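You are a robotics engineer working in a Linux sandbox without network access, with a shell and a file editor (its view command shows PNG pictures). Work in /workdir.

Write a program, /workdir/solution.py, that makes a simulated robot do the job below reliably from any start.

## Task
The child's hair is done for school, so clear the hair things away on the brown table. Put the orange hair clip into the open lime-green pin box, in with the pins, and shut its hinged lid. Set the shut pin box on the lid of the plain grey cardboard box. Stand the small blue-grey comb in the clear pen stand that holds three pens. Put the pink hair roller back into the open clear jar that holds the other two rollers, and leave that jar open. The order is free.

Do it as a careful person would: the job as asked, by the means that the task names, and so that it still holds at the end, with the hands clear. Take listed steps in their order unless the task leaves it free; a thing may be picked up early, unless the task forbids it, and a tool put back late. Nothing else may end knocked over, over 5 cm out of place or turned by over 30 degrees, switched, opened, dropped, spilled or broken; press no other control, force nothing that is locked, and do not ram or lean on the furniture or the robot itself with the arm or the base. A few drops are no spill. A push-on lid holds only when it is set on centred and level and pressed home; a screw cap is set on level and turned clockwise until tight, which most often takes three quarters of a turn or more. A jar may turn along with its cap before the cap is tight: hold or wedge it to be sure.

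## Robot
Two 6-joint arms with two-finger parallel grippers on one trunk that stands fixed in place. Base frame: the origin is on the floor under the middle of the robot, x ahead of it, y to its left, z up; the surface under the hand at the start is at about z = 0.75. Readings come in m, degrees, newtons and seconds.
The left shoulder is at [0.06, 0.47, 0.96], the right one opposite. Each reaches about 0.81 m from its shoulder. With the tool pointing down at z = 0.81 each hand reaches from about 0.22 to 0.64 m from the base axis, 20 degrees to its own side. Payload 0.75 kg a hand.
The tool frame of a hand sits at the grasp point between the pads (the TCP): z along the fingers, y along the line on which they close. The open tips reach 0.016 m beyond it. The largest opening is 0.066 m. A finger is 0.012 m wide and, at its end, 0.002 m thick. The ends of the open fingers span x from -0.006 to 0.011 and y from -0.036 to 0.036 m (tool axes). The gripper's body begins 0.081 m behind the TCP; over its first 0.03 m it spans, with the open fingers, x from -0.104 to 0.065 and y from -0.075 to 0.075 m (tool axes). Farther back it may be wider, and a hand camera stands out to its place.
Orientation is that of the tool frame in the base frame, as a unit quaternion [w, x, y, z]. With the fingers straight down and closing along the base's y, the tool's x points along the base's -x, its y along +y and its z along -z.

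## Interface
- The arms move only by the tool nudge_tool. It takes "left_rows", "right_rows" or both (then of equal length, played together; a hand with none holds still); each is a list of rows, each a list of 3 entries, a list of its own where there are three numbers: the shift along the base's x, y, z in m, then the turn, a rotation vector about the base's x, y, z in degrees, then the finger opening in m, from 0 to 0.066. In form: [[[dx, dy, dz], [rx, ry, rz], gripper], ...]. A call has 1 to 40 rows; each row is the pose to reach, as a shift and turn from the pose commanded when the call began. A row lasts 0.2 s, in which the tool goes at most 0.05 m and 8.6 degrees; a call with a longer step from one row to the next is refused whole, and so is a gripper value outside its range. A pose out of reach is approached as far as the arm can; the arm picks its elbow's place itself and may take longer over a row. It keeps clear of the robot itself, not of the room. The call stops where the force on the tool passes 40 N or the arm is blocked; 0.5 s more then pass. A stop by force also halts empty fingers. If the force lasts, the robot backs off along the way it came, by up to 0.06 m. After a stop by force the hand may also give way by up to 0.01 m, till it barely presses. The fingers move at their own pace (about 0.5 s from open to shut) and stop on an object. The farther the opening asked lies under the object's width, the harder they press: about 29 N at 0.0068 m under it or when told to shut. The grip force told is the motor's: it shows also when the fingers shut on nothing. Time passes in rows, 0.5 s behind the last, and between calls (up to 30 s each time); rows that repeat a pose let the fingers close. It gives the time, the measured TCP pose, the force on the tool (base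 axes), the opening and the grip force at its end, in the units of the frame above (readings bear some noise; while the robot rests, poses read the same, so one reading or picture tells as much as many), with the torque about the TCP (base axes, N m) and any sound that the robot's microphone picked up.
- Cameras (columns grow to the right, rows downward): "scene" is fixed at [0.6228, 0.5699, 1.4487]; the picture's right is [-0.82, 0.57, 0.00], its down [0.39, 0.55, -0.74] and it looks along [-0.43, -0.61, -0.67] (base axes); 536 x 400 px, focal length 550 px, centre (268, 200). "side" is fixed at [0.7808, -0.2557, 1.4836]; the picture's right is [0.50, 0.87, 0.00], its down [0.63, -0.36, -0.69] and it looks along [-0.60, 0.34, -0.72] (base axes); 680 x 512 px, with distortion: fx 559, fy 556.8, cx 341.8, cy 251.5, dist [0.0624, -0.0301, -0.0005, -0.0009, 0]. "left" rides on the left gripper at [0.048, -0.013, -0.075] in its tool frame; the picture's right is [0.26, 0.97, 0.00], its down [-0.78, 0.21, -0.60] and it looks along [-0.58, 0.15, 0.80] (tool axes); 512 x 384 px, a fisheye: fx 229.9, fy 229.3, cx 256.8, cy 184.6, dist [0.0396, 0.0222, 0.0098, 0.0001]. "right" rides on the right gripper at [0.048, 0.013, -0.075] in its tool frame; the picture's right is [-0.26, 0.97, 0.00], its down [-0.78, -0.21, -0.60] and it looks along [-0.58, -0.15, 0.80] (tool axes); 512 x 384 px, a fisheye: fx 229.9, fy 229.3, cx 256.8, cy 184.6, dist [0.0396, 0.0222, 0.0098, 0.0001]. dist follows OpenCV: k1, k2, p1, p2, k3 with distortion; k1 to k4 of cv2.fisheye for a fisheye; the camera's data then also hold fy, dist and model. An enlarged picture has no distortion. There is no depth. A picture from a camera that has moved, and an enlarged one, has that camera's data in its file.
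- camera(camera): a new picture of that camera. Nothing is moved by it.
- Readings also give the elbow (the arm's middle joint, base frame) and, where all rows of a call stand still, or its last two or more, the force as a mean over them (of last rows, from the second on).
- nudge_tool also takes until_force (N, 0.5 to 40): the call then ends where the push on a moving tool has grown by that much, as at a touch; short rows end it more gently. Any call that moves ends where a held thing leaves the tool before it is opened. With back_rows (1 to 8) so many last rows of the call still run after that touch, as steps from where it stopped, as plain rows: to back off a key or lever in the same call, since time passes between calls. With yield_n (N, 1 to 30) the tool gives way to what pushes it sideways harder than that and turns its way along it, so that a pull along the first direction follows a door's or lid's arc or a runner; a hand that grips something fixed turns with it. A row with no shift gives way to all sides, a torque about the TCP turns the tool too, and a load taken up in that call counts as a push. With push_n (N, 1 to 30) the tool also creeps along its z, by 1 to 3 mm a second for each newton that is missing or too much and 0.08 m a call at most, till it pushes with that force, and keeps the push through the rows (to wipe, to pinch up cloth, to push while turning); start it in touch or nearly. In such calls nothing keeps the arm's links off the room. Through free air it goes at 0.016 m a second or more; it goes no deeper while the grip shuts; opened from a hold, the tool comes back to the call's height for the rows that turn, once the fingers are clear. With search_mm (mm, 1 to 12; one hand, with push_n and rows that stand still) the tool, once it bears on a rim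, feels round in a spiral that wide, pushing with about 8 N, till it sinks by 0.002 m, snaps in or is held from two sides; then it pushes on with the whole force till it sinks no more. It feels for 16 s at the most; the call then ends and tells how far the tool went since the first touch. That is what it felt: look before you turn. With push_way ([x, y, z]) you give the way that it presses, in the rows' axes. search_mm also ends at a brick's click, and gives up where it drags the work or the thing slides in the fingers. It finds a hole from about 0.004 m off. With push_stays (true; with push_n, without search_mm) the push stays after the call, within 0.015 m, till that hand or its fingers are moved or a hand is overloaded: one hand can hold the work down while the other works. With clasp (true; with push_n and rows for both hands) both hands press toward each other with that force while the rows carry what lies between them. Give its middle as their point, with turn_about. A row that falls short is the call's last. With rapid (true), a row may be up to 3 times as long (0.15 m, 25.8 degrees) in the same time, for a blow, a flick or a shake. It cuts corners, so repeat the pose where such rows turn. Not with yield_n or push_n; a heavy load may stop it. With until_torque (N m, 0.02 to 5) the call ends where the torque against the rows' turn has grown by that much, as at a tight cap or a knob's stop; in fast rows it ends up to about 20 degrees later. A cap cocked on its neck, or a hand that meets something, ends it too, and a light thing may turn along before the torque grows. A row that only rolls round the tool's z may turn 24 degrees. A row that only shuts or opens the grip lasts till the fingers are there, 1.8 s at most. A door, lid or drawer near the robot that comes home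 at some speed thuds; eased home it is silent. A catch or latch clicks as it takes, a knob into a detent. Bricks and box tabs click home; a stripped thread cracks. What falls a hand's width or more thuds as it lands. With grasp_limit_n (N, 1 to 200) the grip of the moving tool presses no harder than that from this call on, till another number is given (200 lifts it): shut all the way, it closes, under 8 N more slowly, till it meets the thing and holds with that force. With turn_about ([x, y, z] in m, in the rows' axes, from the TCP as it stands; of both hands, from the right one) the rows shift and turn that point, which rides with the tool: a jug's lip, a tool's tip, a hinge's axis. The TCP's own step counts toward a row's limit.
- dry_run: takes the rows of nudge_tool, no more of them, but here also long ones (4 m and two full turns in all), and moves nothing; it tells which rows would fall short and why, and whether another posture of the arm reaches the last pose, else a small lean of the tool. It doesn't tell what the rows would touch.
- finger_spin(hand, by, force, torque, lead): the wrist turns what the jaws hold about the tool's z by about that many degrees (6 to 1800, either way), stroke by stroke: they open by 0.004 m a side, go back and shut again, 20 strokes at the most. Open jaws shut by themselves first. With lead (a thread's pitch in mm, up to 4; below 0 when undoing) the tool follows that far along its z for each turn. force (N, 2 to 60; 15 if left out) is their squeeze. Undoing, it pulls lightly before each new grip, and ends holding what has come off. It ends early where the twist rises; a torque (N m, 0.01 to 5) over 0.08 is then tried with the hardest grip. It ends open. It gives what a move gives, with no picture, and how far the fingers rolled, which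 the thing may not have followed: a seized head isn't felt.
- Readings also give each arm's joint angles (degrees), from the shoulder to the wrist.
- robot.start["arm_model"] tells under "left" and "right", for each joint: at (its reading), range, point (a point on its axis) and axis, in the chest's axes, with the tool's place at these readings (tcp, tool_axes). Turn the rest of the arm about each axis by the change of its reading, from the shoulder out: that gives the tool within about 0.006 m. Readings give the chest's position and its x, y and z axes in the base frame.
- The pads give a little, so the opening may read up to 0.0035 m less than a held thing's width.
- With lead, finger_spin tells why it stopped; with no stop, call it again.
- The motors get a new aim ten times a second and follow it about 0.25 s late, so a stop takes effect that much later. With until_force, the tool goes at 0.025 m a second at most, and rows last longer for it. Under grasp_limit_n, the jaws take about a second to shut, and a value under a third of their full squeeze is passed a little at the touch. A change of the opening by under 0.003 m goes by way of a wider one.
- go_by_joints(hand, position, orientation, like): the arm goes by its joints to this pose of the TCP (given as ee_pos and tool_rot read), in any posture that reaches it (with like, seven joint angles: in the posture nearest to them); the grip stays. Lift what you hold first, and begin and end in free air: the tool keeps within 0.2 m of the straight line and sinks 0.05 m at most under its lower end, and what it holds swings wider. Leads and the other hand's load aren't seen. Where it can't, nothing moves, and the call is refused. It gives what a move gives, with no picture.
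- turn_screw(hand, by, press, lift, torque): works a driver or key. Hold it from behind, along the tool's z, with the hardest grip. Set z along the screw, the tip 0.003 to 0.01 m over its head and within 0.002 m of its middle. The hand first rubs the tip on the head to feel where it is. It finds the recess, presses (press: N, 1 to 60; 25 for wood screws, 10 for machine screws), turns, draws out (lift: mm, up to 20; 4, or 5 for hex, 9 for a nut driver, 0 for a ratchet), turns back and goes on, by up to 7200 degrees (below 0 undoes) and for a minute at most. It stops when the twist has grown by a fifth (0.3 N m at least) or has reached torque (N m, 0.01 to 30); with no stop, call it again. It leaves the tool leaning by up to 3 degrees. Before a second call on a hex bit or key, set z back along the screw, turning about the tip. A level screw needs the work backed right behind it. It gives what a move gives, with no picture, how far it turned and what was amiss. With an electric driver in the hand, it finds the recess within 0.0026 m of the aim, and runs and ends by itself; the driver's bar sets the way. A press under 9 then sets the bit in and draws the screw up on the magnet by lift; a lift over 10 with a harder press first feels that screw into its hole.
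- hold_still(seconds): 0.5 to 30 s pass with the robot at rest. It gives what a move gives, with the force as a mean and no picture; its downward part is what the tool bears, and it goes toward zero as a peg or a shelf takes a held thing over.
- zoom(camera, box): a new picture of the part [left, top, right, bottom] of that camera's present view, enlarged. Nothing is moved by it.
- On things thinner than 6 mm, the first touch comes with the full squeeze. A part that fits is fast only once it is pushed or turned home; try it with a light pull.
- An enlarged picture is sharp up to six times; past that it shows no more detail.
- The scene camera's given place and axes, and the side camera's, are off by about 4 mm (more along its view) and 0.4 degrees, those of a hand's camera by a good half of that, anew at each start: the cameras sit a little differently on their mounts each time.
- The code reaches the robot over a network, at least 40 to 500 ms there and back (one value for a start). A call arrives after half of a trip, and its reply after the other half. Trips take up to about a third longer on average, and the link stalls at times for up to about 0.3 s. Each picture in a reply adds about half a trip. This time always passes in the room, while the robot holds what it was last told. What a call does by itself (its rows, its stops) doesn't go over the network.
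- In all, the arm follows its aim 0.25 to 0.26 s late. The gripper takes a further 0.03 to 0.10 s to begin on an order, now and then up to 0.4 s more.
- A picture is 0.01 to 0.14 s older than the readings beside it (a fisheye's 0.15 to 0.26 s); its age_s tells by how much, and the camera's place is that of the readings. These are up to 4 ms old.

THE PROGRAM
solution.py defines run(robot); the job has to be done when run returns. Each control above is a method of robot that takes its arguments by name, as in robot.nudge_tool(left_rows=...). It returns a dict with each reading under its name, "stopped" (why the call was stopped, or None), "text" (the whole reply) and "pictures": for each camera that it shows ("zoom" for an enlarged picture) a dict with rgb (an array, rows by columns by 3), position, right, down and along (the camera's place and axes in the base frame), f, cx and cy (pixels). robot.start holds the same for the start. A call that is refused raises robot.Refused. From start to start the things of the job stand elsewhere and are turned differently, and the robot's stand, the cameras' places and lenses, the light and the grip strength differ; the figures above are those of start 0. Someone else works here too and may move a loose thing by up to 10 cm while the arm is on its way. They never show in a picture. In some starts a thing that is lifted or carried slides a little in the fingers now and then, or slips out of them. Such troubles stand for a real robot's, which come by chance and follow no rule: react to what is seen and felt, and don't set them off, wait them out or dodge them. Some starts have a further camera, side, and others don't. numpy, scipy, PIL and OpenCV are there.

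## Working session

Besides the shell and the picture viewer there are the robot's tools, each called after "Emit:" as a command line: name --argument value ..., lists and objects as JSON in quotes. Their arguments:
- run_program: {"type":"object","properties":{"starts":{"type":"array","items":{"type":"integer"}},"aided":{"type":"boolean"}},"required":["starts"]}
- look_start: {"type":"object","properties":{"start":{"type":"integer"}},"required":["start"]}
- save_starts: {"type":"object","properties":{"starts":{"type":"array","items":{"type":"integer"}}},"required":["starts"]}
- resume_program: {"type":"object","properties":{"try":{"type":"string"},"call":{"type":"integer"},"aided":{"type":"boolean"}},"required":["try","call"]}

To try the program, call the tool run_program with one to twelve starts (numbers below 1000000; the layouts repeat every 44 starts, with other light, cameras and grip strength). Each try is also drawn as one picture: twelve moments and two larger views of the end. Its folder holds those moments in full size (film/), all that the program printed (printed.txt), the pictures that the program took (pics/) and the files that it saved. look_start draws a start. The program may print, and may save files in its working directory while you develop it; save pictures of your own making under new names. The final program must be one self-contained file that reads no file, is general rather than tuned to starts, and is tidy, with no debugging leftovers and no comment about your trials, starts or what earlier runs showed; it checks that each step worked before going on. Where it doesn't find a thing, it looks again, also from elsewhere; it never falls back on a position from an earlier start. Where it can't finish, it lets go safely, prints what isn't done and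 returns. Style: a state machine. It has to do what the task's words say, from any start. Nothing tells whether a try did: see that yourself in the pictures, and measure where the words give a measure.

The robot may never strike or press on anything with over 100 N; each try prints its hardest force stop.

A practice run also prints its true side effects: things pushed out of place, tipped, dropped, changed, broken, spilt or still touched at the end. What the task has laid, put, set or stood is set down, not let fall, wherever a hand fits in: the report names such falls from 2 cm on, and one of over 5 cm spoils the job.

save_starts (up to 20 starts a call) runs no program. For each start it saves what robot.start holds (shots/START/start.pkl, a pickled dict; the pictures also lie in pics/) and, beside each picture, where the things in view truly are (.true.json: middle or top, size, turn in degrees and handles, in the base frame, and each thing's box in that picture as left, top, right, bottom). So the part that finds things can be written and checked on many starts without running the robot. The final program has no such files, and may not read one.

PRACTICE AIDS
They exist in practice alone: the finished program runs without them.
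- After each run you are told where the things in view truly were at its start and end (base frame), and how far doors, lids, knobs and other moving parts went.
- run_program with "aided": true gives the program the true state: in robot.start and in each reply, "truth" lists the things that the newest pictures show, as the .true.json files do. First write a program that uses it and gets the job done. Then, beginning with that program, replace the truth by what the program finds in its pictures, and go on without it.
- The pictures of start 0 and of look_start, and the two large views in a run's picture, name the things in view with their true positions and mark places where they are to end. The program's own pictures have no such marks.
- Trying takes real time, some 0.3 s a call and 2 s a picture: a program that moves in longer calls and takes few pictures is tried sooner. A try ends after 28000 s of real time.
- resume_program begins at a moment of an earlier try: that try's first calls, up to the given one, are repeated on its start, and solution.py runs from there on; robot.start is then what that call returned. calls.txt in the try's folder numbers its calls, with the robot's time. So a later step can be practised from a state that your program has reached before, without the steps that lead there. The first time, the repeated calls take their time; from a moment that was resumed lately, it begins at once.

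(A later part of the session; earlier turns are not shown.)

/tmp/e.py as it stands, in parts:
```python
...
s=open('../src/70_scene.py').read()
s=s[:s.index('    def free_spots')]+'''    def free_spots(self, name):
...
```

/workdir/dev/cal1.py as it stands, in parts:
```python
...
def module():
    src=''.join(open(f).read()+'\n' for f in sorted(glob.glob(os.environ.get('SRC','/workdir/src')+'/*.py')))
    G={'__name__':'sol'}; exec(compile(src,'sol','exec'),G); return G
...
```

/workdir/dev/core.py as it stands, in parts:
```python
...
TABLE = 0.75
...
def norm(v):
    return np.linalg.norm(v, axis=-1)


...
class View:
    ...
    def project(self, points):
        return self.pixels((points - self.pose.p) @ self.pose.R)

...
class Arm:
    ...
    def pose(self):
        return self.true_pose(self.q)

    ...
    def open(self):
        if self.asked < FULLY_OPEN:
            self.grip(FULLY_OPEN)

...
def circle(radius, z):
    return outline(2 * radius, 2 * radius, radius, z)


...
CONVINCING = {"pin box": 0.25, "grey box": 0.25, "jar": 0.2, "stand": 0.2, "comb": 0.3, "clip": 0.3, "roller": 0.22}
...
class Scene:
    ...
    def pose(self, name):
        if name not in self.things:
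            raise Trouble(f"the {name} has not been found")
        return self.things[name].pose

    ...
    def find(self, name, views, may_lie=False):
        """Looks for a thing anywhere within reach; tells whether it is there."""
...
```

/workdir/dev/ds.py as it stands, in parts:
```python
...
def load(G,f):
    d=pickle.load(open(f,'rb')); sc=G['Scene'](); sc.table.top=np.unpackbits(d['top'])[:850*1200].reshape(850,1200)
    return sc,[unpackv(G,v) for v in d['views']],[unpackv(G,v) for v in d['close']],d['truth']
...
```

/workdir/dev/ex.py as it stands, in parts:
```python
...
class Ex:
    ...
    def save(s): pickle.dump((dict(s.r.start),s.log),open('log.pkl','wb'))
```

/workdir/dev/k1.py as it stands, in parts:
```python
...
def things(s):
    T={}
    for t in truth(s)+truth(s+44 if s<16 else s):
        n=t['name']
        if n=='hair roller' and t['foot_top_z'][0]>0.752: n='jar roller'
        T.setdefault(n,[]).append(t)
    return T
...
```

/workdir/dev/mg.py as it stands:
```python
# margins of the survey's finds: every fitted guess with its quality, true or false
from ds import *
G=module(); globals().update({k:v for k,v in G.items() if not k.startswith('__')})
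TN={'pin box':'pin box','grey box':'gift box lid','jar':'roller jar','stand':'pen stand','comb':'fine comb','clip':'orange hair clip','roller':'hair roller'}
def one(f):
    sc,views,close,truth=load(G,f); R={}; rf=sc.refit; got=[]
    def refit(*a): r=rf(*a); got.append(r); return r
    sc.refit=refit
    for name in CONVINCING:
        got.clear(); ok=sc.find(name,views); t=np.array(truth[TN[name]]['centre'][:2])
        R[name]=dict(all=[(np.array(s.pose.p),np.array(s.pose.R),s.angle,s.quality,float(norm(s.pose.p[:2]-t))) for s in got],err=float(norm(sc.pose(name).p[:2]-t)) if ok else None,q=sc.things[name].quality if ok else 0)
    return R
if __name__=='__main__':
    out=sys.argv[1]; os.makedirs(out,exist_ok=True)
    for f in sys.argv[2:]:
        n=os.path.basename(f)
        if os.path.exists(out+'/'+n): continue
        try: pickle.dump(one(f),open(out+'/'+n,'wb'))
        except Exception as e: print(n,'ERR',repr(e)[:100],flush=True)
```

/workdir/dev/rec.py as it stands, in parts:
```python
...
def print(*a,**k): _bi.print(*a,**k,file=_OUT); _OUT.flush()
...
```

```bash
cd /workdir; cat src/20_view.py src/30_arm.py; ls ds | wc -l
```

```text
# ---------------------------------------------------------------- pictures

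class View:
    """A picture with its lens and its camera's pose."""

    def __init__(self, picture):
        self.rgb = picture["rgb"]
        u, _, vt = np.linalg.svd(np.array([picture[k] for k in ("right", "down", "along")], float).T)
        self.pose = Pose(picture["position"], u @ vt)
        self.f = np.array([picture["f"], picture.get("fy", picture["f"])], float)
        self.c = np.array([picture["cx"], picture["cy"]], float) - 0.5
        self.lens = picture.get("model")
        self.k = np.array(picture.get("dist", ()), float)
        self.hidden = np.zeros(self.rgb.shape[:2], np.uint8)
        self.wood, self.cues = None, {}
        # For a hand's picture: the arm's joint positions, and whether the picture matched the table's map.
        self.q, self.located = None, False

    def at(self, pose):
        view = copy.copy(self)
        view.pose = pose
        return view

    def pixels(self, X):
        """Pixels of points given in the camera's frame."""
        if self.lens == "fisheye":
            r = np.hypot(X[..., 0], X[..., 1]) + 1e-12
            t = np.minimum(np.arctan2(r, X[..., 2]), 1.6)
            u = X[..., :2] * (t * np.polyval(np.r_[self.k[::-1], 1], t * t) / r)[..., None]
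        else:
            u = X[..., :2] / np.maximum(X[..., 2:], 1e-4)
            if self.lens:
                k1, k2, p1, p2, k3 = self.k
                x, y = np.clip(u[..., 0], -1.2, 1.2), np.clip(u[..., 1], -1.2, 1.2)
                r2 = x * x + y * y
                g = 1 + r2 * (k1 + r2 * (k2 + r2 * k3))
                u = np.stack([x * g + 2 * p1 * x * y + p2 * (r2 + 2 * x * x),
                              y * g + p1 * (r2 + 2 * y * y) + 2 * p2 * x * y], -1)
        return u * self.f + self.c

    def project(self, points):
        return self.pixels((points - self.pose.p) @ self.pose.R)

    def sample(self, image, points):
        """The image's values where a 2-d array of world points is seen, zero outside it."""
        px = np.clip(self.project(points), -1e4, 1e4).astype(np.float32)
        return cv2.remap(image, px[..., 0], px[..., 1], cv2.INTER_LINEAR)

    def hide(self, points):
        """Marks the outline of these points as covered."""
        px = self.project(points[(points - self.pose.p) @ self.pose.R[:, 2] > 0.002])
        if len(px) > 2:
            cv2.fillConvexPoly(self.hidden, cv2.convexHull(np.int32(np.clip(px, -3000, 3000))), 1)
        self.cues.pop(View.shown, None)

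    def find_wood(self):
        """The table's typical colour in this picture, against which all colours are judged."""
        spots = grid(np.arange(0.25, 0.7, 0.006), np.arange(-0.3, 0.4, 0.006), [TABLE]).reshape(75, -1, 3)
        colours = self.sample(blur(self.rgb, 1) * (1 - self.hidden[..., None]), spots).reshape(-1, 3)
        colours = np.float32(colours[colours.min(1) > 25])
        self.wood = np.float32([125, 97, 82])
        if len(colours) > 50:
            by_redness = colours[np.argsort(colours[:, 0] / colours[:, 1])]
            self.wood = np.median(by_redness[int(0.55 * len(colours)):int(0.85 * len(colours))], 0)

    def relative(self, smooth=0.6):
        """Red, green and blue, each relative to the table's."""
        if self.wood is None:
            self.find_wood()
        return (blur(self.rgb.astype(np.float32), smooth) + 1) / self.wood

    def tones(self, smooth=0.6):
        """Log brightness, red over green and green over blue."""
        L = np.log(self.relative(smooth))
        return L.mean(-1), L[..., 0] - L[..., 1], L[..., 1] - L[..., 2]

    def shown(self):
        return 1 - cv2.dilate(self.hidden, np.ones((3, 3), np.uint8))

    def cue(self, function):
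        """A function of the whole picture, worked out once."""
        if function not in self.cues:
            self.cues[function] = np.float32(function(self))
        return self.cues[function]

    def bare(self):
        """Pixels that look like the bare table."""
        light, rg, gb = self.tones()
        return (light > -0.55) & (light < 0.45) & (rg > -0.16) & (rg < 0.22) & (np.abs(gb) < 0.15) & (self.hidden == 0)


class TableMap:
    """A top view of the table's wood grain; matching a picture to it tells where its camera truly is."""

    ORIGIN = np.array([0.1, -0.55])
    SHAPE = (850, 1200)
    CELL = 0.001

    def __init__(self):
        self.total = np.zeros(self.SHAPE, np.float32)
        self.weight = np.zeros(self.SHAPE, np.float32)
        self.grain = np.zeros(self.SHAPE, np.float32)
        self.top = np.zeros(self.SHAPE, np.uint8)
        self.random = np.random.default_rng(0)

    def _window(self, view):
        height = view.pose.p[2] - TABLE
        middle = view.pose.p[:2] + view.pose.R[:2, 2] * height
        reach = min(0.1 + 1.2 * height, 0.3 + 0.15 * height)
        low, high = (np.clip((middle + s * reach - self.ORIGIN) / self.CELL, lo, np.array(self.SHAPE) - 60 + lo)
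                     .astype(int) // 2 * 2 for s, lo in ((-1, 0), (1, 60)))
        return slice(low[0], high[0]), slice(low[1], high[1])

    @staticmethod
    def _texture(view):
        bare = cv2.erode(view.bare().astype(np.uint8), np.ones((3, 3), np.uint8), borderValue=0)
        grey = np.log(view.rgb.astype(np.float32) @ np.float32([0.4, 0.45, 0.15]) + 5)
        return np.dstack([grey, bare.astype(np.float32)])

    def _cells(self, window):
        xs, ys = (self.ORIGIN[i] + self.CELL * np.arange(window[i].start, window[i].stop) for i in (0, 1))
        return grid(xs, ys, [TABLE]).reshape(len(xs), len(ys), 3)

    def _flatten(self, view, texture, window):
        """The picture's grain on the map's cells: band-passed, of even contrast, with its weight."""
        points = self._cells(window)
        grey, bare = view.sample(texture, points).transpose(2, 0, 1)
        footprint = ((points - view.pose.p) ** 2).sum(-1) / (view.pose.p[2] - TABLE) / view.f[0]
        mask = ((bare > 0.99) & (footprint < 0.004)).astype(np.float32)
        wide = blur(mask, 5)
        grain = blur(grey * mask, 1) / (blur(mask, 1) + 1e-4) - blur(grey * mask, 5) / (wide + 1e-4)
        mask *= wide > 0.5
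        contrast = np.sqrt(blur(grain * grain * mask, 7.5) / (blur(mask, 7.5) + 1e-4) + 0.008 ** 2)
        weight = (mask / (1 + (footprint / 0.0018) ** 2)).astype(np.float32)
        return (np.clip(grain / contrast, -3, 3) * mask).astype(np.float32), weight, points

    def add(self, view):
        grain, weight, points = self._flatten(view, self._texture(view), tuple(slice(0, n) for n in self.SHAPE))
        brown = view.sample(np.float32(view.bare() & (view.tones(1.5)[1] > -0.07)), points) > 0.9
        brown = cv2.morphologyEx(np.uint8(brown & (weight > 0)), cv2.MORPH_OPEN, np.ones((13, 13), np.uint8))
        _, labels, stats, _ = cv2.connectedComponentsWithStats(brown)
        if len(stats) < 2:
            return
        large = np.isin(labels, 1 + np.flatnonzero(stats[1:, 4] > 0.25 * stats[1:, 4].max()))
        top = cv2.fillConvexPoly(np.zeros(self.SHAPE, np.uint8), cv2.convexHull(cv2.findNonZero(np.uint8(large))), 1)
        cv2.fillConvexPoly(self.top, cv2.convexHull(cv2.findNonZero(self.top | top)), 1)
        weight *= cv2.erode(top, np.ones((7, 7), np.uint8))
        self.total += grain * weight
        self.weight += weight
        self.grain = self.total / (self.weight + 0.1)

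    def covers(self, spots, margin):
        """Which spots lie on the table's top, that far from its edge."""
        inside = cv2.distanceTransform(self.top, cv2.DIST_L2, 3) * self.CELL
        i, j = np.clip((spots - self.ORIGIN) / self.CELL, 0, np.array(self.SHAPE) - 1).astype(int).T
        return inside[i, j] > margin

    def _search(self, view, texture, spread):
        """The likeliest camera pose, from the match scores of many small patches."""
        window = self._window(view)
        grain, weight, points = (a[::2, ::2] for a in self._flatten(view, texture, window))
        half, far = 10, 28
        padded = np.pad(self.grain[::2, ::2], far + half)
        scores, centres = [], []
        for i in range(half, grain.shape[0] - half, half + 2):
            for j in range(half, grain.shape[1] - half, half + 2):
                patch = np.s_[i - half:i + half + 1, j - half:j + half + 1]
                if (weight[patch] > 0).mean() < 0.5:
                    continue
                a, b, size = window[0].start // 2 + i, window[1].start // 2 + j, 2 * (far + half) + 1
                score = cv2.matchTemplate(padded[a:a + size, b:b + size], grain[patch] * weight[patch], cv2.TM_CCORR)
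                score[[0, -1]] = score[:, [0, -1]] = 0
                scores.append(cv2.resize(score, None, fx=2, fy=2, interpolation=cv2.INTER_CUBIC))
                centres.append(points[i, j])
        if len(scores) < 8:
            return view.pose
        scores, centres = np.array(scores), np.float32(centres)
        rays = np.float32(centres - view.pose.p).T

        def rate(steps):
            d = np.float32(from_rotvec(steps[:, 3:])) @ rays
            eye = np.float32(view.pose.p + steps[:, :3])
            run = (TABLE - eye[:, 2:]) / np.minimum(d[:, 2], -1e-3)
            u, v = (np.clip((eye[:, k:k + 1] + d[:, k] * run - centres[:, k]) / self.CELL + 2 * far + 1,
                            0, 4 * far + 1).astype(np.int32) for k in (0, 1))
            return scores[np.arange(len(scores)), u, v].sum(1)

        tries = 6 if np.trace(spread[3:, 3:]) > (1.5 * RAD) ** 2 else 1
        steps = self.random.multivariate_normal(np.zeros(6), spread, (tries, 5000))
        rating, steps = np.concatenate([rate(s) for s in steps]), steps.reshape(-1, 6)
        height = view.pose.p[2] - TABLE
        for keep, kids, scale in ((50 * tries, 20, 1), (25 * tries, 30, 0.7), (10 * tries, 50, 0.4), (10, 100, 0.2)):
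            steps = steps[np.argsort(-rating)[:keep]]
            noise = self.random.normal(size=(keep, kids, 6)) * [0.002, 0.002, 0.003, 0.012, 0.012, 0.012] * scale
            noise[..., :2] += noise[..., [4, 3]] * [0.9 * height, -0.9 * height]
            noise[:, 0] = 0
            steps = steps[:, None] + noise
            rating = rate(steps.reshape(-1, 6)).reshape(keep, kids)
            steps, rating = steps[np.arange(keep), rating.argmax(1)], rating.max(1)
        return view.pose.nudged(steps[rating.argmax()])

    def _equations(self, grain, known, weight, points, eyes):
        """The normal equations for the moves of the cameras at these places that make two top views agree."""
        agree = blur(grain * known, 8) / np.sqrt(blur(grain * grain, 8) * blur(known * known, 8) + 1e-3)
        w = weight * cv2.erode(np.uint8(weight > 0), np.ones((3, 3), np.uint8)) * np.clip(agree, 0, 1) ** 2
        use = w > 0.01
        use[1::2] = False
        (gx, gy), columns = (g[use] / self.CELL for g in np.gradient((known + grain) / 2)), []
        for sign, d in zip((1, -1), points[use] - np.array(eyes)[:, None]):
            g = sign * np.stack([gx, gy, -(gx * d[:, 0] + gy * d[:, 1]) / d[:, 2]], -1)
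            columns += [g, np.cross(d, g)]
        slopes = np.hstack(columns)
        weighted = slopes.T * w[use] / 4 * (use.sum() >= 1000)
        return weighted @ slopes, weighted @ (grain - known)[use]

    def _align(self, view, texture):
        """Dense alignment; gives the pose, its covariance and how well the grain agrees."""
        window = self._window(view)
        known, trust = self.grain[window], self.weight[window] / (self.weight[window] + 0.3)
        for _ in range(10):
            grain, weight, points = self._flatten(view, texture, window)
            H, pull = self._equations(grain, known, weight * trust, points, [view.pose.p])
            if np.linalg.eigvalsh(H)[0] <= 0:
                return view.pose, None, 0.0
            step = np.linalg.solve(H, pull)
            view = view.at(view.pose.nudged(step))
            if norm(step[:3]) < 2e-4 and norm(step[3:]) < 1e-3:
                break
        w = weight * (trust > 0.2)
        match = (grain * known * w).sum() / np.sqrt((grain * grain * w).sum() * (known * known * w).sum() + 1e-9)
        return view.pose, np.linalg.inv(H), match

    def adjust(self, views, expected, spread):
        """Moves all the cameras, from poses expected with this joint covariance, until their pictures agree."""
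        x, y, width, height = cv2.boundingRect(self.top)
        window, textures = np.s_[y:y + height, x:x + width], [self._texture(view) for view in views]
        top, points = cv2.erode(self.top, np.ones((7, 7), np.uint8))[window], self._cells(window)
        for _ in range(12):
            layers = [self._flatten(view, texture, window)[:2] for view, texture in zip(views, textures)]
            H = np.linalg.inv(spread)
            pull = H @ np.concatenate([view.pose.step_to(pose) for view, pose in zip(views, expected)])
            for (i, (grain, weight)), (j, (known, trust)) in itertools.combinations(enumerate(layers), 2):
                both = np.r_[6 * i:6 * i + 6, 6 * j:6 * j + 6]
                part, tug = self._equations(grain, known, top * weight * trust / (weight + trust + 1e-6), points,
                                            [views[i].pose.p, views[j].pose.p])
                H[np.ix_(both, both)] += part
                pull[both] += tug
            steps = np.linalg.solve(H, pull).reshape(-1, 6)
            for view, step in zip(views, steps):
                view.pose = view.pose.nudged(step)
            if np.abs(steps[:, :3]).max() < 0.0003:
                break

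    def locate(self, view, spread):
        """The camera's true pose and its covariance, or None where the grain doesn't match."""
        texture = self._texture(view)
        best = (None, None, 0.45)
        for widen in (1.5, 2.5, 4):
            rough = self._search(view, texture, widen * (spread + pose_spread(0.001, 0.3)))
            found = self._align(view.at(rough), texture)
            if found[2] > best[2]:
                best = found
            if best[2] > 0.6:
                break
        return None if best[0] is None else best[:2]


# ---------------------------------------------------------------- arms

# A hand's frame has the tool's axes and its origin midway between the fingertips.
TIPS = Pose([0.003, 0, 0.016])
FULLY_OPEN, FIRST_TOUCH, SQUEEZE = 0.066, 2, 20
# An upward force, and a lag behind its aim, that are more than the joints' friction gives a sinking hand.
BEARING, HELD_BACK = 9, 0.014

# A finger by distance from its tip: half its width, and its inner and outer face beyond half the opening.
FINGER = np.array([[0.0, 0.0052, 0.0, 0.0023], [0.01, 0.0083, 0.0007, 0.007], [0.03, 0.0145, 0.002, 0.0165],
                   [0.05, 0.0205, 0.003, 0.025], [0.062, 0.026, 0.003, 0.027], [0.1, 0.026, 0.003, 0.027]])
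TIP_OUTLINE = np.array([[0.0109, 0.0166, -0.03], [0.0052, 0.0023, 0], [0.0052, 0, 0], [-0.0045, 0, 0],
                        [-0.0147, 0.0027, -0.03]])

# How an arm's errors wander while a joint turns by 15 degrees.
< truncated lines 283-316 >
...ot.start["chest position"]
        upper = point[3] - point[1]
        self.lengths = norm(upper), norm(point[5] - point[3]), norm(np.array(model["tcp"]) - point[5])
        self.crook = np.arctan2(norm(upper[:2]), upper[2]) - model["at"][1] * RAD
        low, high = np.array(model["range"])[[0, 1, 3, 4, 5, 6]].T
        self.low = np.maximum(low + 4, [-180, -180, 29, -180, 12, -180]) * RAD
        self.high = (high - [4, 2.5, 25, 4, 4, 4]) * RAD
        self.clicked = False
        self.read(robot.start)
        self.asked = min(self.opening, FULLY_OPEN)
        self.mount = (self.reading @ TIPS).inv() @ View(robot.start["pictures"][name]).pose

        # Friction: a joint's aim leads it the way it last moved, and must cross a dead band to turn it round.
        self.band = np.array([0.13, 1.3, 0.38, 0.13, 0.2, 0.15]) * RAD
        self._assume_rest(np.array([0, 0.6, 0, 0, 0, 0]))

        # Joint offsets (6), the map's frame against the base (6), the camera's mount (6), sag (2).
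        self.errors = np.zeros(20)
        self.error_cov = np.diag(np.r_[[3 * RAD] * 6, [0.006] * 3, [0.4 * RAD] * 3,
                                       [0.0025] * 3, [0.25 * RAD] * 3, [1.5 * RAD] * 2] ** 2)
        tcp = self._slopes(lambda e: self.true_pose(self.q, e))[:3] * (np.arange(20) < 6)
        self.errors, self.error_cov = kalman(self.errors, self.error_cov, tcp, np.zeros(3), 0.006 ** 2 * np.eye(3))
        self.first_guess = self.errors, self.error_cov

    def read(self, reply):
        w, x, y, z = reply[self.name + "_tool_rot"]
        self.reading = Pose(reply[self.name + "_ee_pos"], Rotation.from_quat([x, y, z, w]).as_matrix())
        self.q = self.inverse(self.reading)
        self.opening, self.squeeze = reply[self.name + "_opening"], reply[self.name + "_grip_force"]
        self.push = reply[self.name + "_wrist_force"][2]
        self.clicked = self.clicked or "click" in str(reply.get("heard"))

    # Kinematics of the TCP, in the robot's own frame.

    def _links(self, q):
        swing = turn(2, q[..., 0])
        upper, fore = swing @ turn(1, q[..., 1] + self.crook), swing @ turn(1, q[..., 1] + q[..., 2])
        return upper, fore, fore @ turn(2, q[..., 3]) @ turn(1, q[..., 4]) @ turn(2, q[..., 5])

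    def forward(self, q):
        links = self._links(q)
        return Pose(self.shoulder + sum(n * M[..., 2] for n, M in zip(self.lengths, links)), links[2])

    def skeleton(self, q):
        """Shoulder, elbow, wrist and TCP."""
        steps = [n * M[..., 2] for n, M in zip(self.lengths, self._links(q))]
        return self.shoulder + np.cumsum(np.stack([0 * steps[0]] + steps, -2), -2)

    def inverse(self, pose):
        a, b, c = self.lengths
        wrist = pose.p - c * pose.R[..., 2] - self.shoulder
        bend = np.arccos(np.clip((norm(wrist) ** 2 - a * a - b * b) / (2 * a * b), -1, 1))
        lean = np.arctan2(norm(wrist[..., :2]), wrist[..., 2]) - np.arctan2(b * np.sin(bend), a + b * np.cos(bend))
        swing = np.arctan2(wrist[..., 1], wrist[..., 0])
        W = (turn(2, swing) @ turn(1, lean + bend)).swapaxes(-1, -2) @ pose.R
        return np.stack([swing, lean - self.crook, bend + self.crook, np.arctan2(W[..., 1, 2], W[..., 0, 2]),
                         np.arccos(np.clip(W[..., 2, 2], -1, 1)), np.arctan2(W[..., 2, 1], -W[..., 2, 0])], -1)

    def slack(self, q):
        """How far the joints are from their limits, a straight elbow and a straight wrist; below 0 is out."""
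        return np.minimum(q - self.low, self.high - q).min(-1)

    # The hand's true pose, in the map's frame.

    def _load(self, q):
        """Gravity's pull on each joint, about 1 in a middling posture."""
        upper, fore = np.sin(q[..., 1] + self.crook), np.sin(q[..., 1] + q[..., 2])
        return np.stack(np.broadcast_arrays(0, upper + 0.6 * fore, fore, 0, 0, 0), -1)

    def _offsets(self, q, errors):
        return errors[:6] + (self._load(q) - 1) * np.r_[0, errors[18:], 0, 0, 0]

    @staticmethod
    def _map_frame(errors):
        middle = Pose([0.45, 0, TABLE])
        return middle.nudged(errors[6:12]) @ middle.inv()

    def true_pose(self, q, errors=None):
        errors = self.errors if errors is None else errors
        return self._map_frame(errors) @ self.forward(q + self._offsets(q, errors)) @ TIPS

    def joints_for(self, pose):
        q = self.inverse(self._map_frame(self.errors).inv() @ pose @ TIPS.inv())
        return q - self._offsets(q, self.errors)

    def raised(self, q, rise, slant=0):
        """Joint positions on the hand's way up, at first on a slant, as nearly as the joints allow."""
        heights = np.linspace(0, rise, 2 + int(rise / 0.014))[:, None]
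        path = self.joints_for(self.true_pose(q).shifted(heights * UP + np.minimum(heights, 0.05) * slant))
        path = bent(np.where(np.abs(path - q).max(0) < 1.2, path, q), min(q[2] - 0.5 * RAD, STRETCHED))
        return np.clip(path, np.minimum(self.low, q), np.maximum(self.high, q))

    @property
    def pose(self):
        return self.true_pose(self.q)

    def lens_pose(self, errors=None):
        """The camera's pose in the hand's frame."""
        return self.mount.nudged((self.errors if errors is None else errors)[12:18])

    def camera(self, q, errors=None):
        return self.true_pose(q, errors) @ self.lens_pose(errors)

    def _slopes(self, pose_of):
        here = pose_of(self.errors)
        return np.array([here.step_to(pose_of(self.errors + e)) for e in 1e-5 * np.eye(20)]).T / 1e-5

    def hide_in(self, view):
        """Marks what this arm covers in a fixed camera's picture."""
        joints, cube = self.skeleton(self.q), grid(*[[-1, 1]] * 3)
        for a, b in zip(joints[:2], joints[1:]):
            view.hide(np.vstack([a + 0.05 * cube, b + 0.05 * cube]))
        view.hide(self.pose.apply(np.vstack([cube * [0.085, 0.075, 0.05] + [-0.03, 0, -0.15],
                                             cube * [0.015, 0.045, 0.005], cube * 0.04 + [0, 0, -0.22]])))

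    def hide_fingers(self, view):
        """Marks what the fingers and their rail cover in this hand's own picture."""
        own = view.at(self.lens_pose())
        back, half, inner, outer = np.array([np.interp(np.arange(0, 0.1, 0.005), FINGER[:, 0], c) for c in FINGER.T])
        for side in (-1, 1):
            own.hide(np.vstack([np.stack([s * (x + 0.0004), side * (self.opening / 2 + y), 0.0004 - back], -1)
                                for s in (-1, 1) for x, y in ((half, inner), (0.003 + 0.55 * half, outer))]))
        rows, columns = np.indices(view.hidden.shape)
        view.hidden[(rows > 0.8 * len(rows)) | (np.hypot(columns - view.c[0], rows - view.c[1]) > 1.1 * view.f[0])] = 1

    def find_fingertips(self, views):
        """Learns how the camera sits on its mount from the outline of the fully open fingers."""
        red, _, blue = np.mean([v.rgb for v in views], 0, dtype=np.float32).transpose(2, 0, 1)
        backdrop = blur(np.minimum(red + 1.5 * np.abs(red - blue), 190), 0.7)
        own, shift = views[0].at(self.lens_pose()), np.zeros(3)
        for span, count in ((0.007, 19), (0.001, 7), (0.0003, 7)):
            shifts = shift + grid(*[np.linspace(-span, span, count)] * 3)
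            contrast = 0
            for side, (start, points) in itertools.product((1, -1), ((0, 16), (2, 6), (3, 16))):
                ends = (TIP_OUTLINE[start:start + 2] + [0, FULLY_OPEN / 2, 0]) * [1, side, 1]
                px = np.float32(own.project(np.linspace(*ends, points + 2)[1:-1] - shifts[:, None]))
                out = np.float32(side * unit(px[:, -1:] - px[:, :1])[..., ::-1] * [-1, 1])
                outside, inside = (cv2.remap(backdrop, px + s * out, None, cv2.INTER_LINEAR) for s in (1, -1))
                contrast = contrast + (outside - inside).sum(1)
            shift = shifts[contrast.argmax()]
        H = self._slopes(lambda e: self.lens_pose(e).inv())[:3]
        self.errors, self.error_cov = kalman(self.errors, self.error_cov, H, -shift @ own.pose.R,
                                             0.0004 ** 2 * np.eye(3))

    def _camera_slopes(self, q):
        return self._slopes(lambda e: self.camera(q, e))

    def unlearn(self, views):
        """Forgets all but the mount; gives where these pictures' cameras are then expected, with slopes and noise."""
        learnt = self.errors
        poses, slopes = [self.camera(v.q) for v in views], [self._camera_slopes(v.q) for v in views]
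        self.errors, self.error_cov = self.first_guess
        self.find_fingertips(views)
        return ([pose.nudged(H @ (self.errors - learnt)) for pose, H in zip(poses, slopes)], np.vstack(slopes),
                block_diag(*[2 * H @ DRIFT @ H.T + pose_spread(0.0005, 0.06) for H in slopes]))

    def is_plausible(self):
        guess, spread = self.first_guess
        return (np.abs(self.errors - guess) < 5 * np.sqrt(np.diag(spread))).all()

    def locate(self, view, table):
        """Finds the true pose of this hand's picture on the map and learns the arm's errors from it."""
        self.reading = view.pose @ (TIPS @ self.mount).inv()
        view.q = self.q = self.inverse(self.reading)
        self.hide_fingers(view)
        H, before = self._camera_slopes(self.q), self.errors
        found = table.locate(view.at(self.camera(self.q)), H @ self.error_cov @ H.T)
        if found:
            for _ in range(2):
                H = self._camera_slopes(self.q)
                miss = self.camera(self.q).step_to(found[0]) + H @ (self.errors - before)
                self.errors, cov = kalman(before, self.error_cov, H, miss, found[1] + pose_spread(0.0002, 0.06))
            self.error_cov = cov
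        view.pose = self.camera(self.q)
        return found is not None

    # Moving.

    def _without_droop(self, q):
        return q - self._load(q) * np.array([0, 1.2, 0.4, 0, 0, 0]) * RAD

    def _assume_rest(self, way):
        self.way, self.lead = way, way * self.band
        self.aim = self.forward(self._without_droop(self.q) + self.lead)

    def _send(self, aims, **options):
        """Plays the joints' aims as rows, in as many calls as that takes; gives why it stopped, if it did."""
        poses = self.forward(np.array(aims))
        index = 0
        while index < len(poses):
            rows, last = [], np.zeros(6)
            while index < len(poses) and len(rows) < 36 and norm(last[3:]) < 110 * RAD:
                step = self.aim.step_to(poses[index])
                parts = int(max(norm(step[:3] - last[:3]) / 0.048, norm(step[3:] - last[3:]) / (8.2 * RAD))) + 1
                rows += list(np.linspace(last, step, parts + 1)[1:])
                last, index = step, index + 1
            rows = [[r[:3].tolist(), (r[3:] / RAD).tolist(), self.asked] for r in rows]
            reply = self.robot.nudge_tool(**{self.name + "_rows": rows}, **options)
            self.read(reply)
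            self.aim = poses[index - 1]
            if reply["stopped"]:
                return reply["stopped"]
        return None

    def follow(self, path, touching=False, retries=4):
        """Runs through joint positions, with the aims leading by as much as friction holds the joints back."""
        start = self.q
        way, last, aims = self.way, start, []
        for q in path:
            moves = np.abs(q - last) > 0.05 * RAD
            way, last = np.where(moves, np.sign(q - last), way), np.where(moves, q, last)
            aims.append(self._without_droop(q) + self.lead + (way - self.way) * self.band)
        stopped = self._send(aims)
        travel = np.minimum(np.abs(self.q - start) / (15 * RAD), 3)
        self.error_cov = self.error_cov + DRIFT * np.r_[travel, [travel.max()] * 14]
        if stopped:
            self._assume_rest(np.zeros(6))
            if "force" in stopped and self.q[2] < STRETCHED + 4 * RAD and retries and not touching:
                return self.follow(path[norm(path - self.q).argmin():], retries=retries - 1)
            raise Trouble(f"the {self.name} arm stopped: {stopped}")
        self.way, self.lead = way, aims[-1] - self._without_droop(path[-1] if touching else self.q)

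    def line_to(self, goal, speed=0.012):
        """The joint positions along a straight line; speed is in metres a row."""
        step = self.pose.step_to(goal)
        count = int(max(norm(step[:3]) / speed, norm(step[3:]) / (5 * RAD))) + 1
        return self.joints_for(self.pose.nudged(np.linspace(0, 1, count + 1)[1:, None] * step))

    def move(self, goal, speed=0.012, within=None, touching=False):
        """Goes straight to the goal; with within, corrects until it is that near, height counting half."""
        path = self.line_to(goal, speed)
        if self.slack(path).min() < min(-2 * RAD, self.slack(self.q) - RAD):
            raise Trouble(f"the {self.name} arm can't reach along that line")
        self.follow(path, touching)
        for _ in range(4 if within else 0):
            if norm((goal.p - self.pose.p) * [1, 1, 0.5]) < within:
                break
            self.follow(self.line_to(goal, 0.002))

    def grip(self, opening, force=SQUEEZE):
        """Sets the fingers and waits for them; gives the opening that they reach."""
        self.asked = float(np.clip(opening, 0, FULLY_OPEN))
        rows = [[[0, 0, 0], [0, 0, 0], self.asked]] * 3
        for _ in range(2):
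            reply = self.robot.nudge_tool(**{self.name + "_rows": rows}, grasp_limit_n=force)
            self.read(reply)
            if not reply["stopped"]:
                break
            self._assume_rest(np.zeros(6))
        return self.opening

    def open(self):
        if self.asked < FULLY_OPEN:
            self.grip(FULLY_OPEN)

    def take(self):
        """Closes gently and then firmly, waiting longer if the squeeze is slow to come; gives the opening."""
        self.grip(0, FIRST_TOUCH)
        self.grip(0)
        return self.opening if self.squeeze > 0.7 * SQUEEZE else self.grip(0)

    def release(self, opening, way_out):
        """Opens the fingers; where they jam in a holder, and so would lift it, they come out a little first."""
        self.grip(opening)
        for _ in range(3):
            if self.opening < self.asked - 0.0006:
                self.grip(self.opening - 0.0025)
                self.move(self.pose.shifted(0.004 * way_out), 0.002)
                self.grip(opening)

    def ease(self):
        """Stops pressing, without leaving what the hand bears on."""
        self.move(self.pose, touching=True)

    def touch_down(self, start, farthest):
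        """Sinks from the start in short moves until the hand or its load bears on something; tells whether it does."""
        bearing = max(self.push + 2.5, BEARING)
        for depth in np.arange(0.0025, farthest, 0.0025):
            self.move(start.shifted(-depth * UP), touching=True)
            if self.push > bearing or self.pose.p[2] > start.p[2] - depth + HELD_BACK:
                return True
        return False
74
```

```bash
cd /workdir; ls keep/1038 keep/1040 | head -60; cat dev/cal1.py; ls ds | grep 1038; ls runs | tail -20
```

```text
keep/1038:
calls.txt
film
film.png
pics
printed.txt
solution.py

keep/1040:
calls.txt
film
film.png
pics
printed.txt
solution.py
# replays the first survey of a log, optionally with the pictures of another try of the same start
import sys,os,pickle,json,glob,cv2,numpy as np
from PIL import Image
np.set_printoptions(precision=1,suppress=True,linewidth=200)
def module():
    src=''.join(open(f).read()+'\n' for f in sorted(glob.glob(os.environ.get('SRC','/workdir/src')+'/*.py')))
    G={'__name__':'sol'}; exec(compile(src,'sol','exec'),G); return G
def unpack(r):
    r=dict(r); r['pictures']={c:{**p,'rgb':cv2.imdecode(p['rgb'],1)} for c,p in r['pictures'].items()}; return r
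def picfile(f):
    p=json.load(open(f[:-4]+'.json')); p['rgb']=np.array(Image.open(f).convert('RGB')); return p
class Done(Exception): pass
class Fake:
    Refused=type('Refused',(Exception,),{})
    def __init__(s,log,pics=None):
        L=[l for l in pickle.load(open(log,'rb')) if l[0]!='note']
        s.start=unpack(L[0][2]); s.L=L[1:]; s.n=0
        s.pics=None
        if pics:
            fs=sorted(glob.glob(pics+'/*.png'))
            for f in fs:
                if '/000_' in f: s.start['pictures'][f.split('_')[-1][:-4]]=picfile(f)
            s.pics=[picfile(f) for f in fs if '/000_' not in f]
    def nudge_tool(s,**k):
        if s.L[s.n][0]=='nudge_tool': s.n+=1
        r=s.L[s.n-1][2]; return r
    def camera(s,camera):
        while s.L[s.n][0]!='camera': s.n+=1
        r=unpack(s.L[s.n][2]); s.n+=1
        if s.pics is not None: r['pictures']={camera:s.pics.pop(0)}
        return r
def calibrated(G,robot,verbose=False):
    job=G['Job'](robot); RAD=G['RAD']; out={}
    TM=G['TableMap']; al=TM.__dict__['_align']; M=[]
    def _align(s,*a): r=al(s,*a); M.append(r[2]); return r
    TM._align=_align
    look=job.look
    def _look():
        v=look()
        if verbose: print(' look',job.arm.name,v.located,np.round(M,2).tolist(),'off',job.arm.errors[:6]/RAD,job.arm.errors[6:9]*1e3)
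        out.setdefault('match',[]).append(max(M)); M.clear(); return v
    job.look=_look
    cal=job.calibrate
    def _cal(overview,tours):
        views=[overview,*[v for t in tours.values() for v in t]]; before=[v.pose for v in views]
        out['views']=views; out['tours']=tours; out['before']=before; out['table']=job.scene.table
        cal(overview,tours)
        out['moves']=np.array([b.step_to(v.pose) for b,v in zip(before,views)])
        if verbose:
            for m in out['moves']: print('  moved',m[:3]*1e3,m[3:]/RAD)
            for a in job.arms: print('  ',a.name,a.errors[:6]/RAD,a.errors[6:9]*1e3,a.errors[9:12]/RAD,a.errors[12:15]*1e3,a.errors[15:]/RAD)
        raise Done
    job.calibrate=_cal
    try: job.survey()
    except Done: pass
    finally: TM._align=al
    return job,out
if __name__=='__main__':
    G=module()
    for pics in (None,'/workdir/keep/222_pics'):
        print(pics); calibrated(G,Fake('/workdir/runs/065_start222/log.pkl',pics),True)
074_start1038.pkl
072_start1026
072_start1027
072_start1028
072_start1029
072_start1030
072_start1031
072_start1032
072_start1033
073_start1034
073_start1035
073_start1036
073_start1037
073_start1038
073_start1039
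073_start1040
073_start1041
073_start1042
073_start1043
074_start1038
074_start1040
```

```bash
cd /workdir/dev; cat > t1038.py <<'E'
from ds import *
G=module(); globals().update({k:v for k,v in G.items() if not k.startswith('__')})
sc,views,close,truth=load(G,sys.argv[1])
t=np.array(truth['pen stand']['centre']); print(t,truth['pen stand'].get('yaw'))
tiles=[]
for v in views:
    im=v.rgb.copy()
    px=v.project(t[None]*[1,1,0]+[0,0,TABLE+0.05])[0]
    cv2.circle(im,(int(px[0]),int(px[1])),45,(255,0,0),1)
    tiles.append(cv2.resize(im,(512,384)))
tiles+= [np.zeros_like(tiles[0])]*(9-len(tiles))
Image.fromarray(np.vstack([np.hstack(tiles[i:i+3]) for i in (0,3,6)])).save('/workdir/v/a.png')
E
OMP_NUM_THREADS=1 python3 t1038.py /workdir/ds/074_start1038.pkl
```

```text
[0.4 0.2 0.8] -45.0
```

View /workdir/v/a.png

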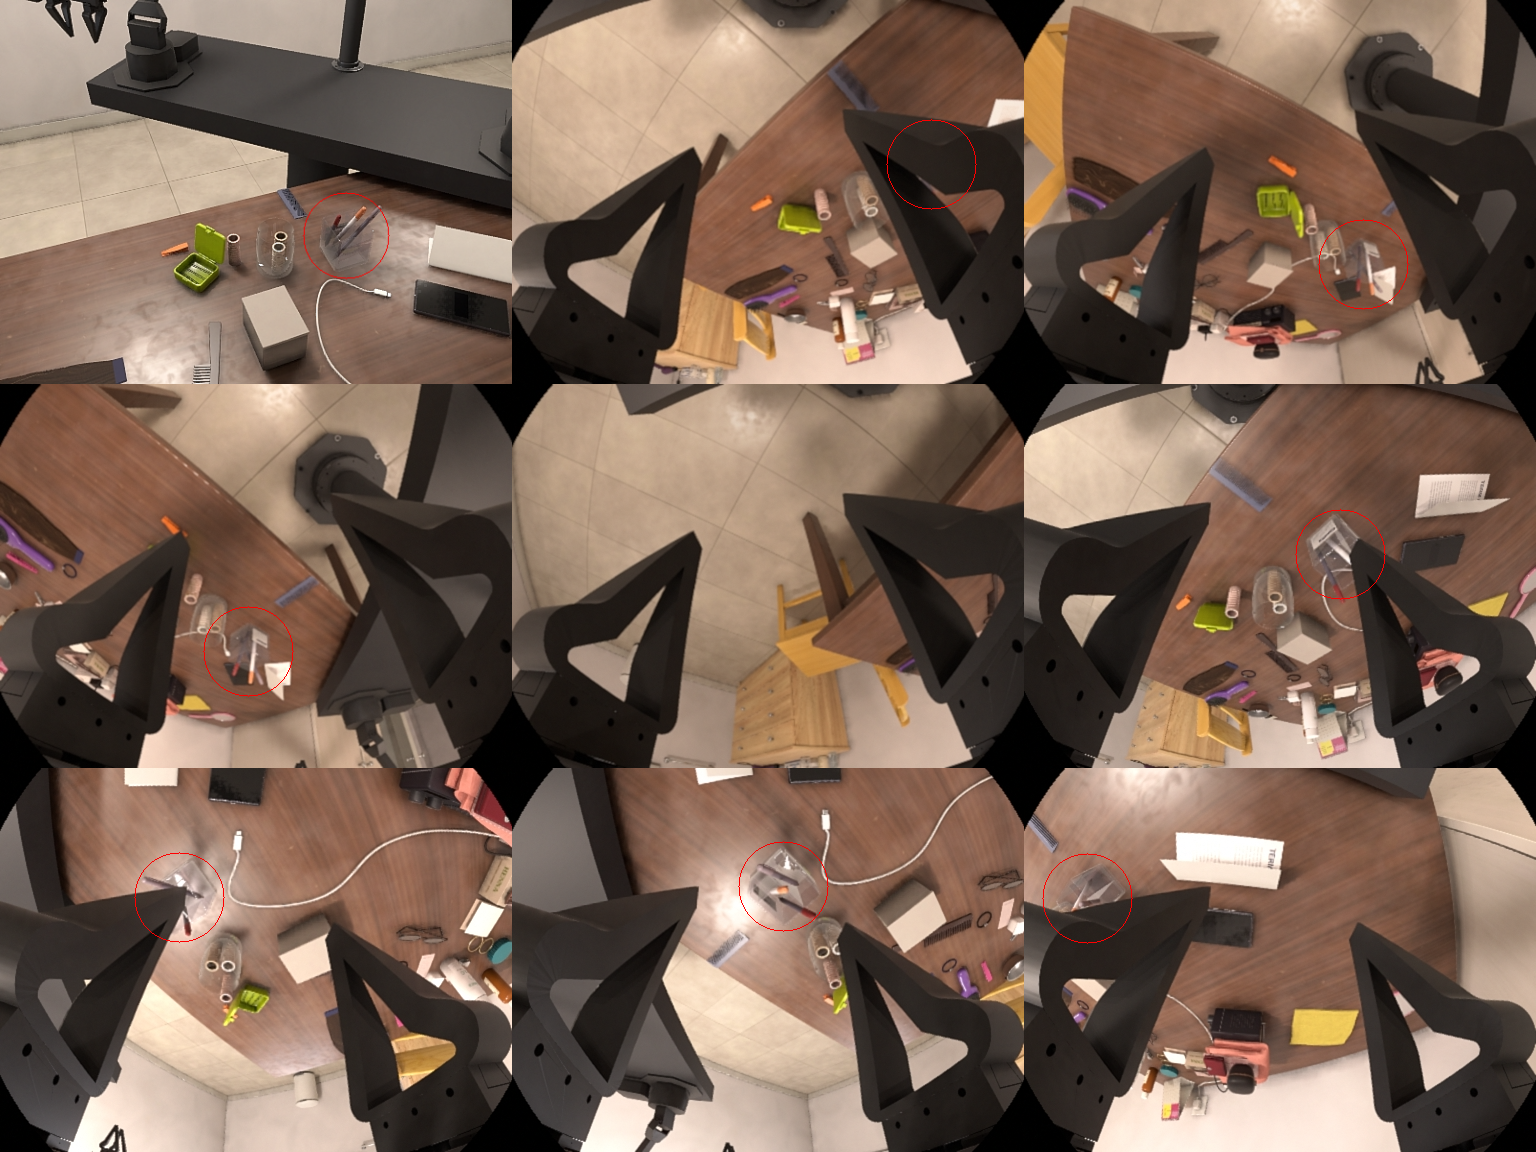

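```bash
cd /workdir/dev; for i in $(seq 1 56); do pgrep -f "ds.py" >/dev/null || break; sleep 10; done; ls ../ds | wc -l
```

```text
118
```

```bash
cd /workdir/dev; cat > mg2.py <<'E'
# stand guesses with pen evidence
from ds import *
G=module(); globals().update({k:v for k,v in G.items() if not k.startswith('__')})
TN={'pin box':'pin box','grey box':'gift box lid','jar':'roller jar','stand':'pen stand','comb':'fine comb','clip':'orange hair clip','roller':'hair roller'}
def one(f):
    sc,views,close,truth=load(G,f); R={}; rf=sc.refit; got=[]
    def refit(*a): r=rf(*a); got.append(r); return r
    sc.refit=refit
    for name in CONVINCING:
        got.clear(); ok=sc.find(name,views); t=np.array(truth[TN[name]]['centre'][:2])
        R[name]=dict(all=[(np.array(s.pose.p),np.array(s.pose.R),s.angle,s.quality,float(norm(s.pose.p[:2]-t))) for s in got],err=float(norm(sc.pose(name).p[:2]-t)) if ok else None,q=sc.things[name].quality if ok else 0)
    return R
E
ls ../ds/*.pkl | awk 'NR%2==0' > l0.txt; ls ../ds/*.pkl | awk 'NR%2==1' > l1.txt
(OMP_NUM_THREADS=1 OPENBLAS_NUM_THREADS=1 python3 mg.py /workdir/mg0 $(cat l0.txt) > mg0.log 2>&1 &) ; (OMP_NUM_THREADS=1 OPENBLAS_NUM_THREADS=1 python3 mg.py /workdir/mg0 $(cat l1.txt) > mg1.log 2>&1 &); sleep 120; ls ../mg0 | wc -l; cat mg0.log mg1.log; rm mg2.py
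```

```text
26
```

```bash
cd /workdir/dev; sleep 400; ls ../mg0 | wc -l; cat > mgr.py <<'E'
import pickle,glob,sys,numpy as np,os
D={os.path.basename(f)[:-4]:pickle.load(open(f,'rb')) for f in sorted(glob.glob(sys.argv[1]+'/*.pkl'))}
print(len(D))
for name in next(iter(D.values())):
    rows=[]
    for k,R in D.items():
        A=R[name]['all']; t=max([a[3] for a in A if a[4]<0.012] or [0]); fl=max([a for a in A if a[4]>0.03] or [(0,0,0,0,0)],key=lambda a:a[3])
        rows.append((t-fl[3],t,fl[3],k,R[name]['err'],fl[0]))
    t=np.array([r[1] for r in rows]); f=np.array([r[2] for r in rows])
    print(name,'true q pct',np.percentile(t,[0,2,10,50]).round(2),'false',np.percentile(f,[50,90,98,100]).round(2),'wrong',[(r[3],r[4]) for r in rows if r[4] is None or r[4]>0.012])
    for r in sorted(rows,key=lambda r:r[0])[:6]: print('    %s true %.2f false %.2f'%(r[3],r[1],r[2]),(np.array(r[5])*1e3).round())
E
python3 mgr.py ../mg0
```

```text
118
118
pin box true q pct [0.38 0.4  0.42 0.45] false [0.   0.15 0.22 0.28] wrong []
    060_start164 true 0.51 false 0.28 [ 630. -127.  750.]
    069_start233 true 0.50 false 0.26 [586.  38. 750.]
    053_start149 true 0.45 false 0.19 [593.  48. 750.]
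    062_start183 true 0.42 false 0.15 [542. -50. 750.]
    058_start193 true 0.48 false 0.21 [605.  57. 750.]
    046_start109 true 0.44 false 0.17 [ 270. -186.  750.]
grey box true q pct [0.41 0.42 0.46 0.48] false [0. 0. 0. 0.] wrong []
    053_start154 true 0.41 false 0.00 0.0
    062_start176 true 0.41 false 0.00 0.0
    061_start172 true 0.42 false 0.00 0.0
    052_start142 true 0.43 false 0.00 0.0
    063_start187 true 0.43 false 0.00 0.0
    061_start174 true 0.44 false 0.00 0.0
jar true q pct [0.32 0.36 0.38 0.45] false [0.19 0.25 0.27 0.28] wrong []
    045_start123 true 0.36 false 0.28 [259. 433. 750.]
    062_start183 true 0.37 false 0.25 [264. 350. 750.]
    058_start210 true 0.39 false 0.26 [263. 350. 750.]
    050_start129 true 0.38 false 0.25 [258. 352. 750.]
    045_start125 true 0.38 false 0.24 [302. 385. 750.]
    042_start91 true 0.35 false 0.21 [298. 383. 750.]
stand true q pct [0.3  0.32 0.35 0.39] false [0.3  0.34 0.36 0.37] wrong [('074_start1038', 0.19518328863643059)]
    050_start129 true 0.31 false 0.33 [265. 355. 750.]
    074_start1038 true 0.34 false 0.35 [335. 354. 750.]
    044_start112 true 0.34 false 0.35 [334. 352. 750.]
    044_start113 true 0.36 false 0.36 [334. 353. 750.]
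    062_start183 true 0.33 false 0.32 [265. 353. 750.]
    058_start210 true 0.35 false 0.33 [266. 352. 750.]
comb true q pct [0.42 0.45 0.46 0.5 ] false [0.   0.31 0.33 0.34] wrong []
    053_start148 true 0.45 false 0.28 [282. 200. 750.]
    061_start172 true 0.45 false 0.28 [283. 201. 750.]
    043_start98 true 0.50 false 0.33 [332. 251. 750.]
    063_start186 true 0.48 false 0.31 [332. 249. 750.]
    074_start1040 true 0.51 false 0.34 [225.  15. 750.]
    046_start104 true 0.45 false 0.28 [283. 200. 750.]
clip true q pct [0.39 0.43 0.49 0.6 ] false [0. 0. 0. 0.] wrong []
    044_start110 true 0.39 false 0.00 0.0
    069_start230 true 0.42 false 0.00 0.0
    053_start150 true 0.43 false 0.00 0.0
    053_start154 true 0.43 false 0.00 0.0
    069_start241 true 0.44 false 0.00 0.0
    050_start66 true 0.45 false 0.00 0.0
roller true q pct [0.26 0.28 0.33 0.39] false [0. 0. 0. 0.] wrong []
    053_start150 true 0.26 false 0.00 0.0
    044_start116 true 0.27 false 0.00 0.0
    045_start123 true 0.28 false 0.00 0.0
    063_start187 true 0.28 false 0.00 0.0
    053_start149 true 0.30 false 0.00 0.0
    043_start101 true 0.30 false 0.00 0.0
```

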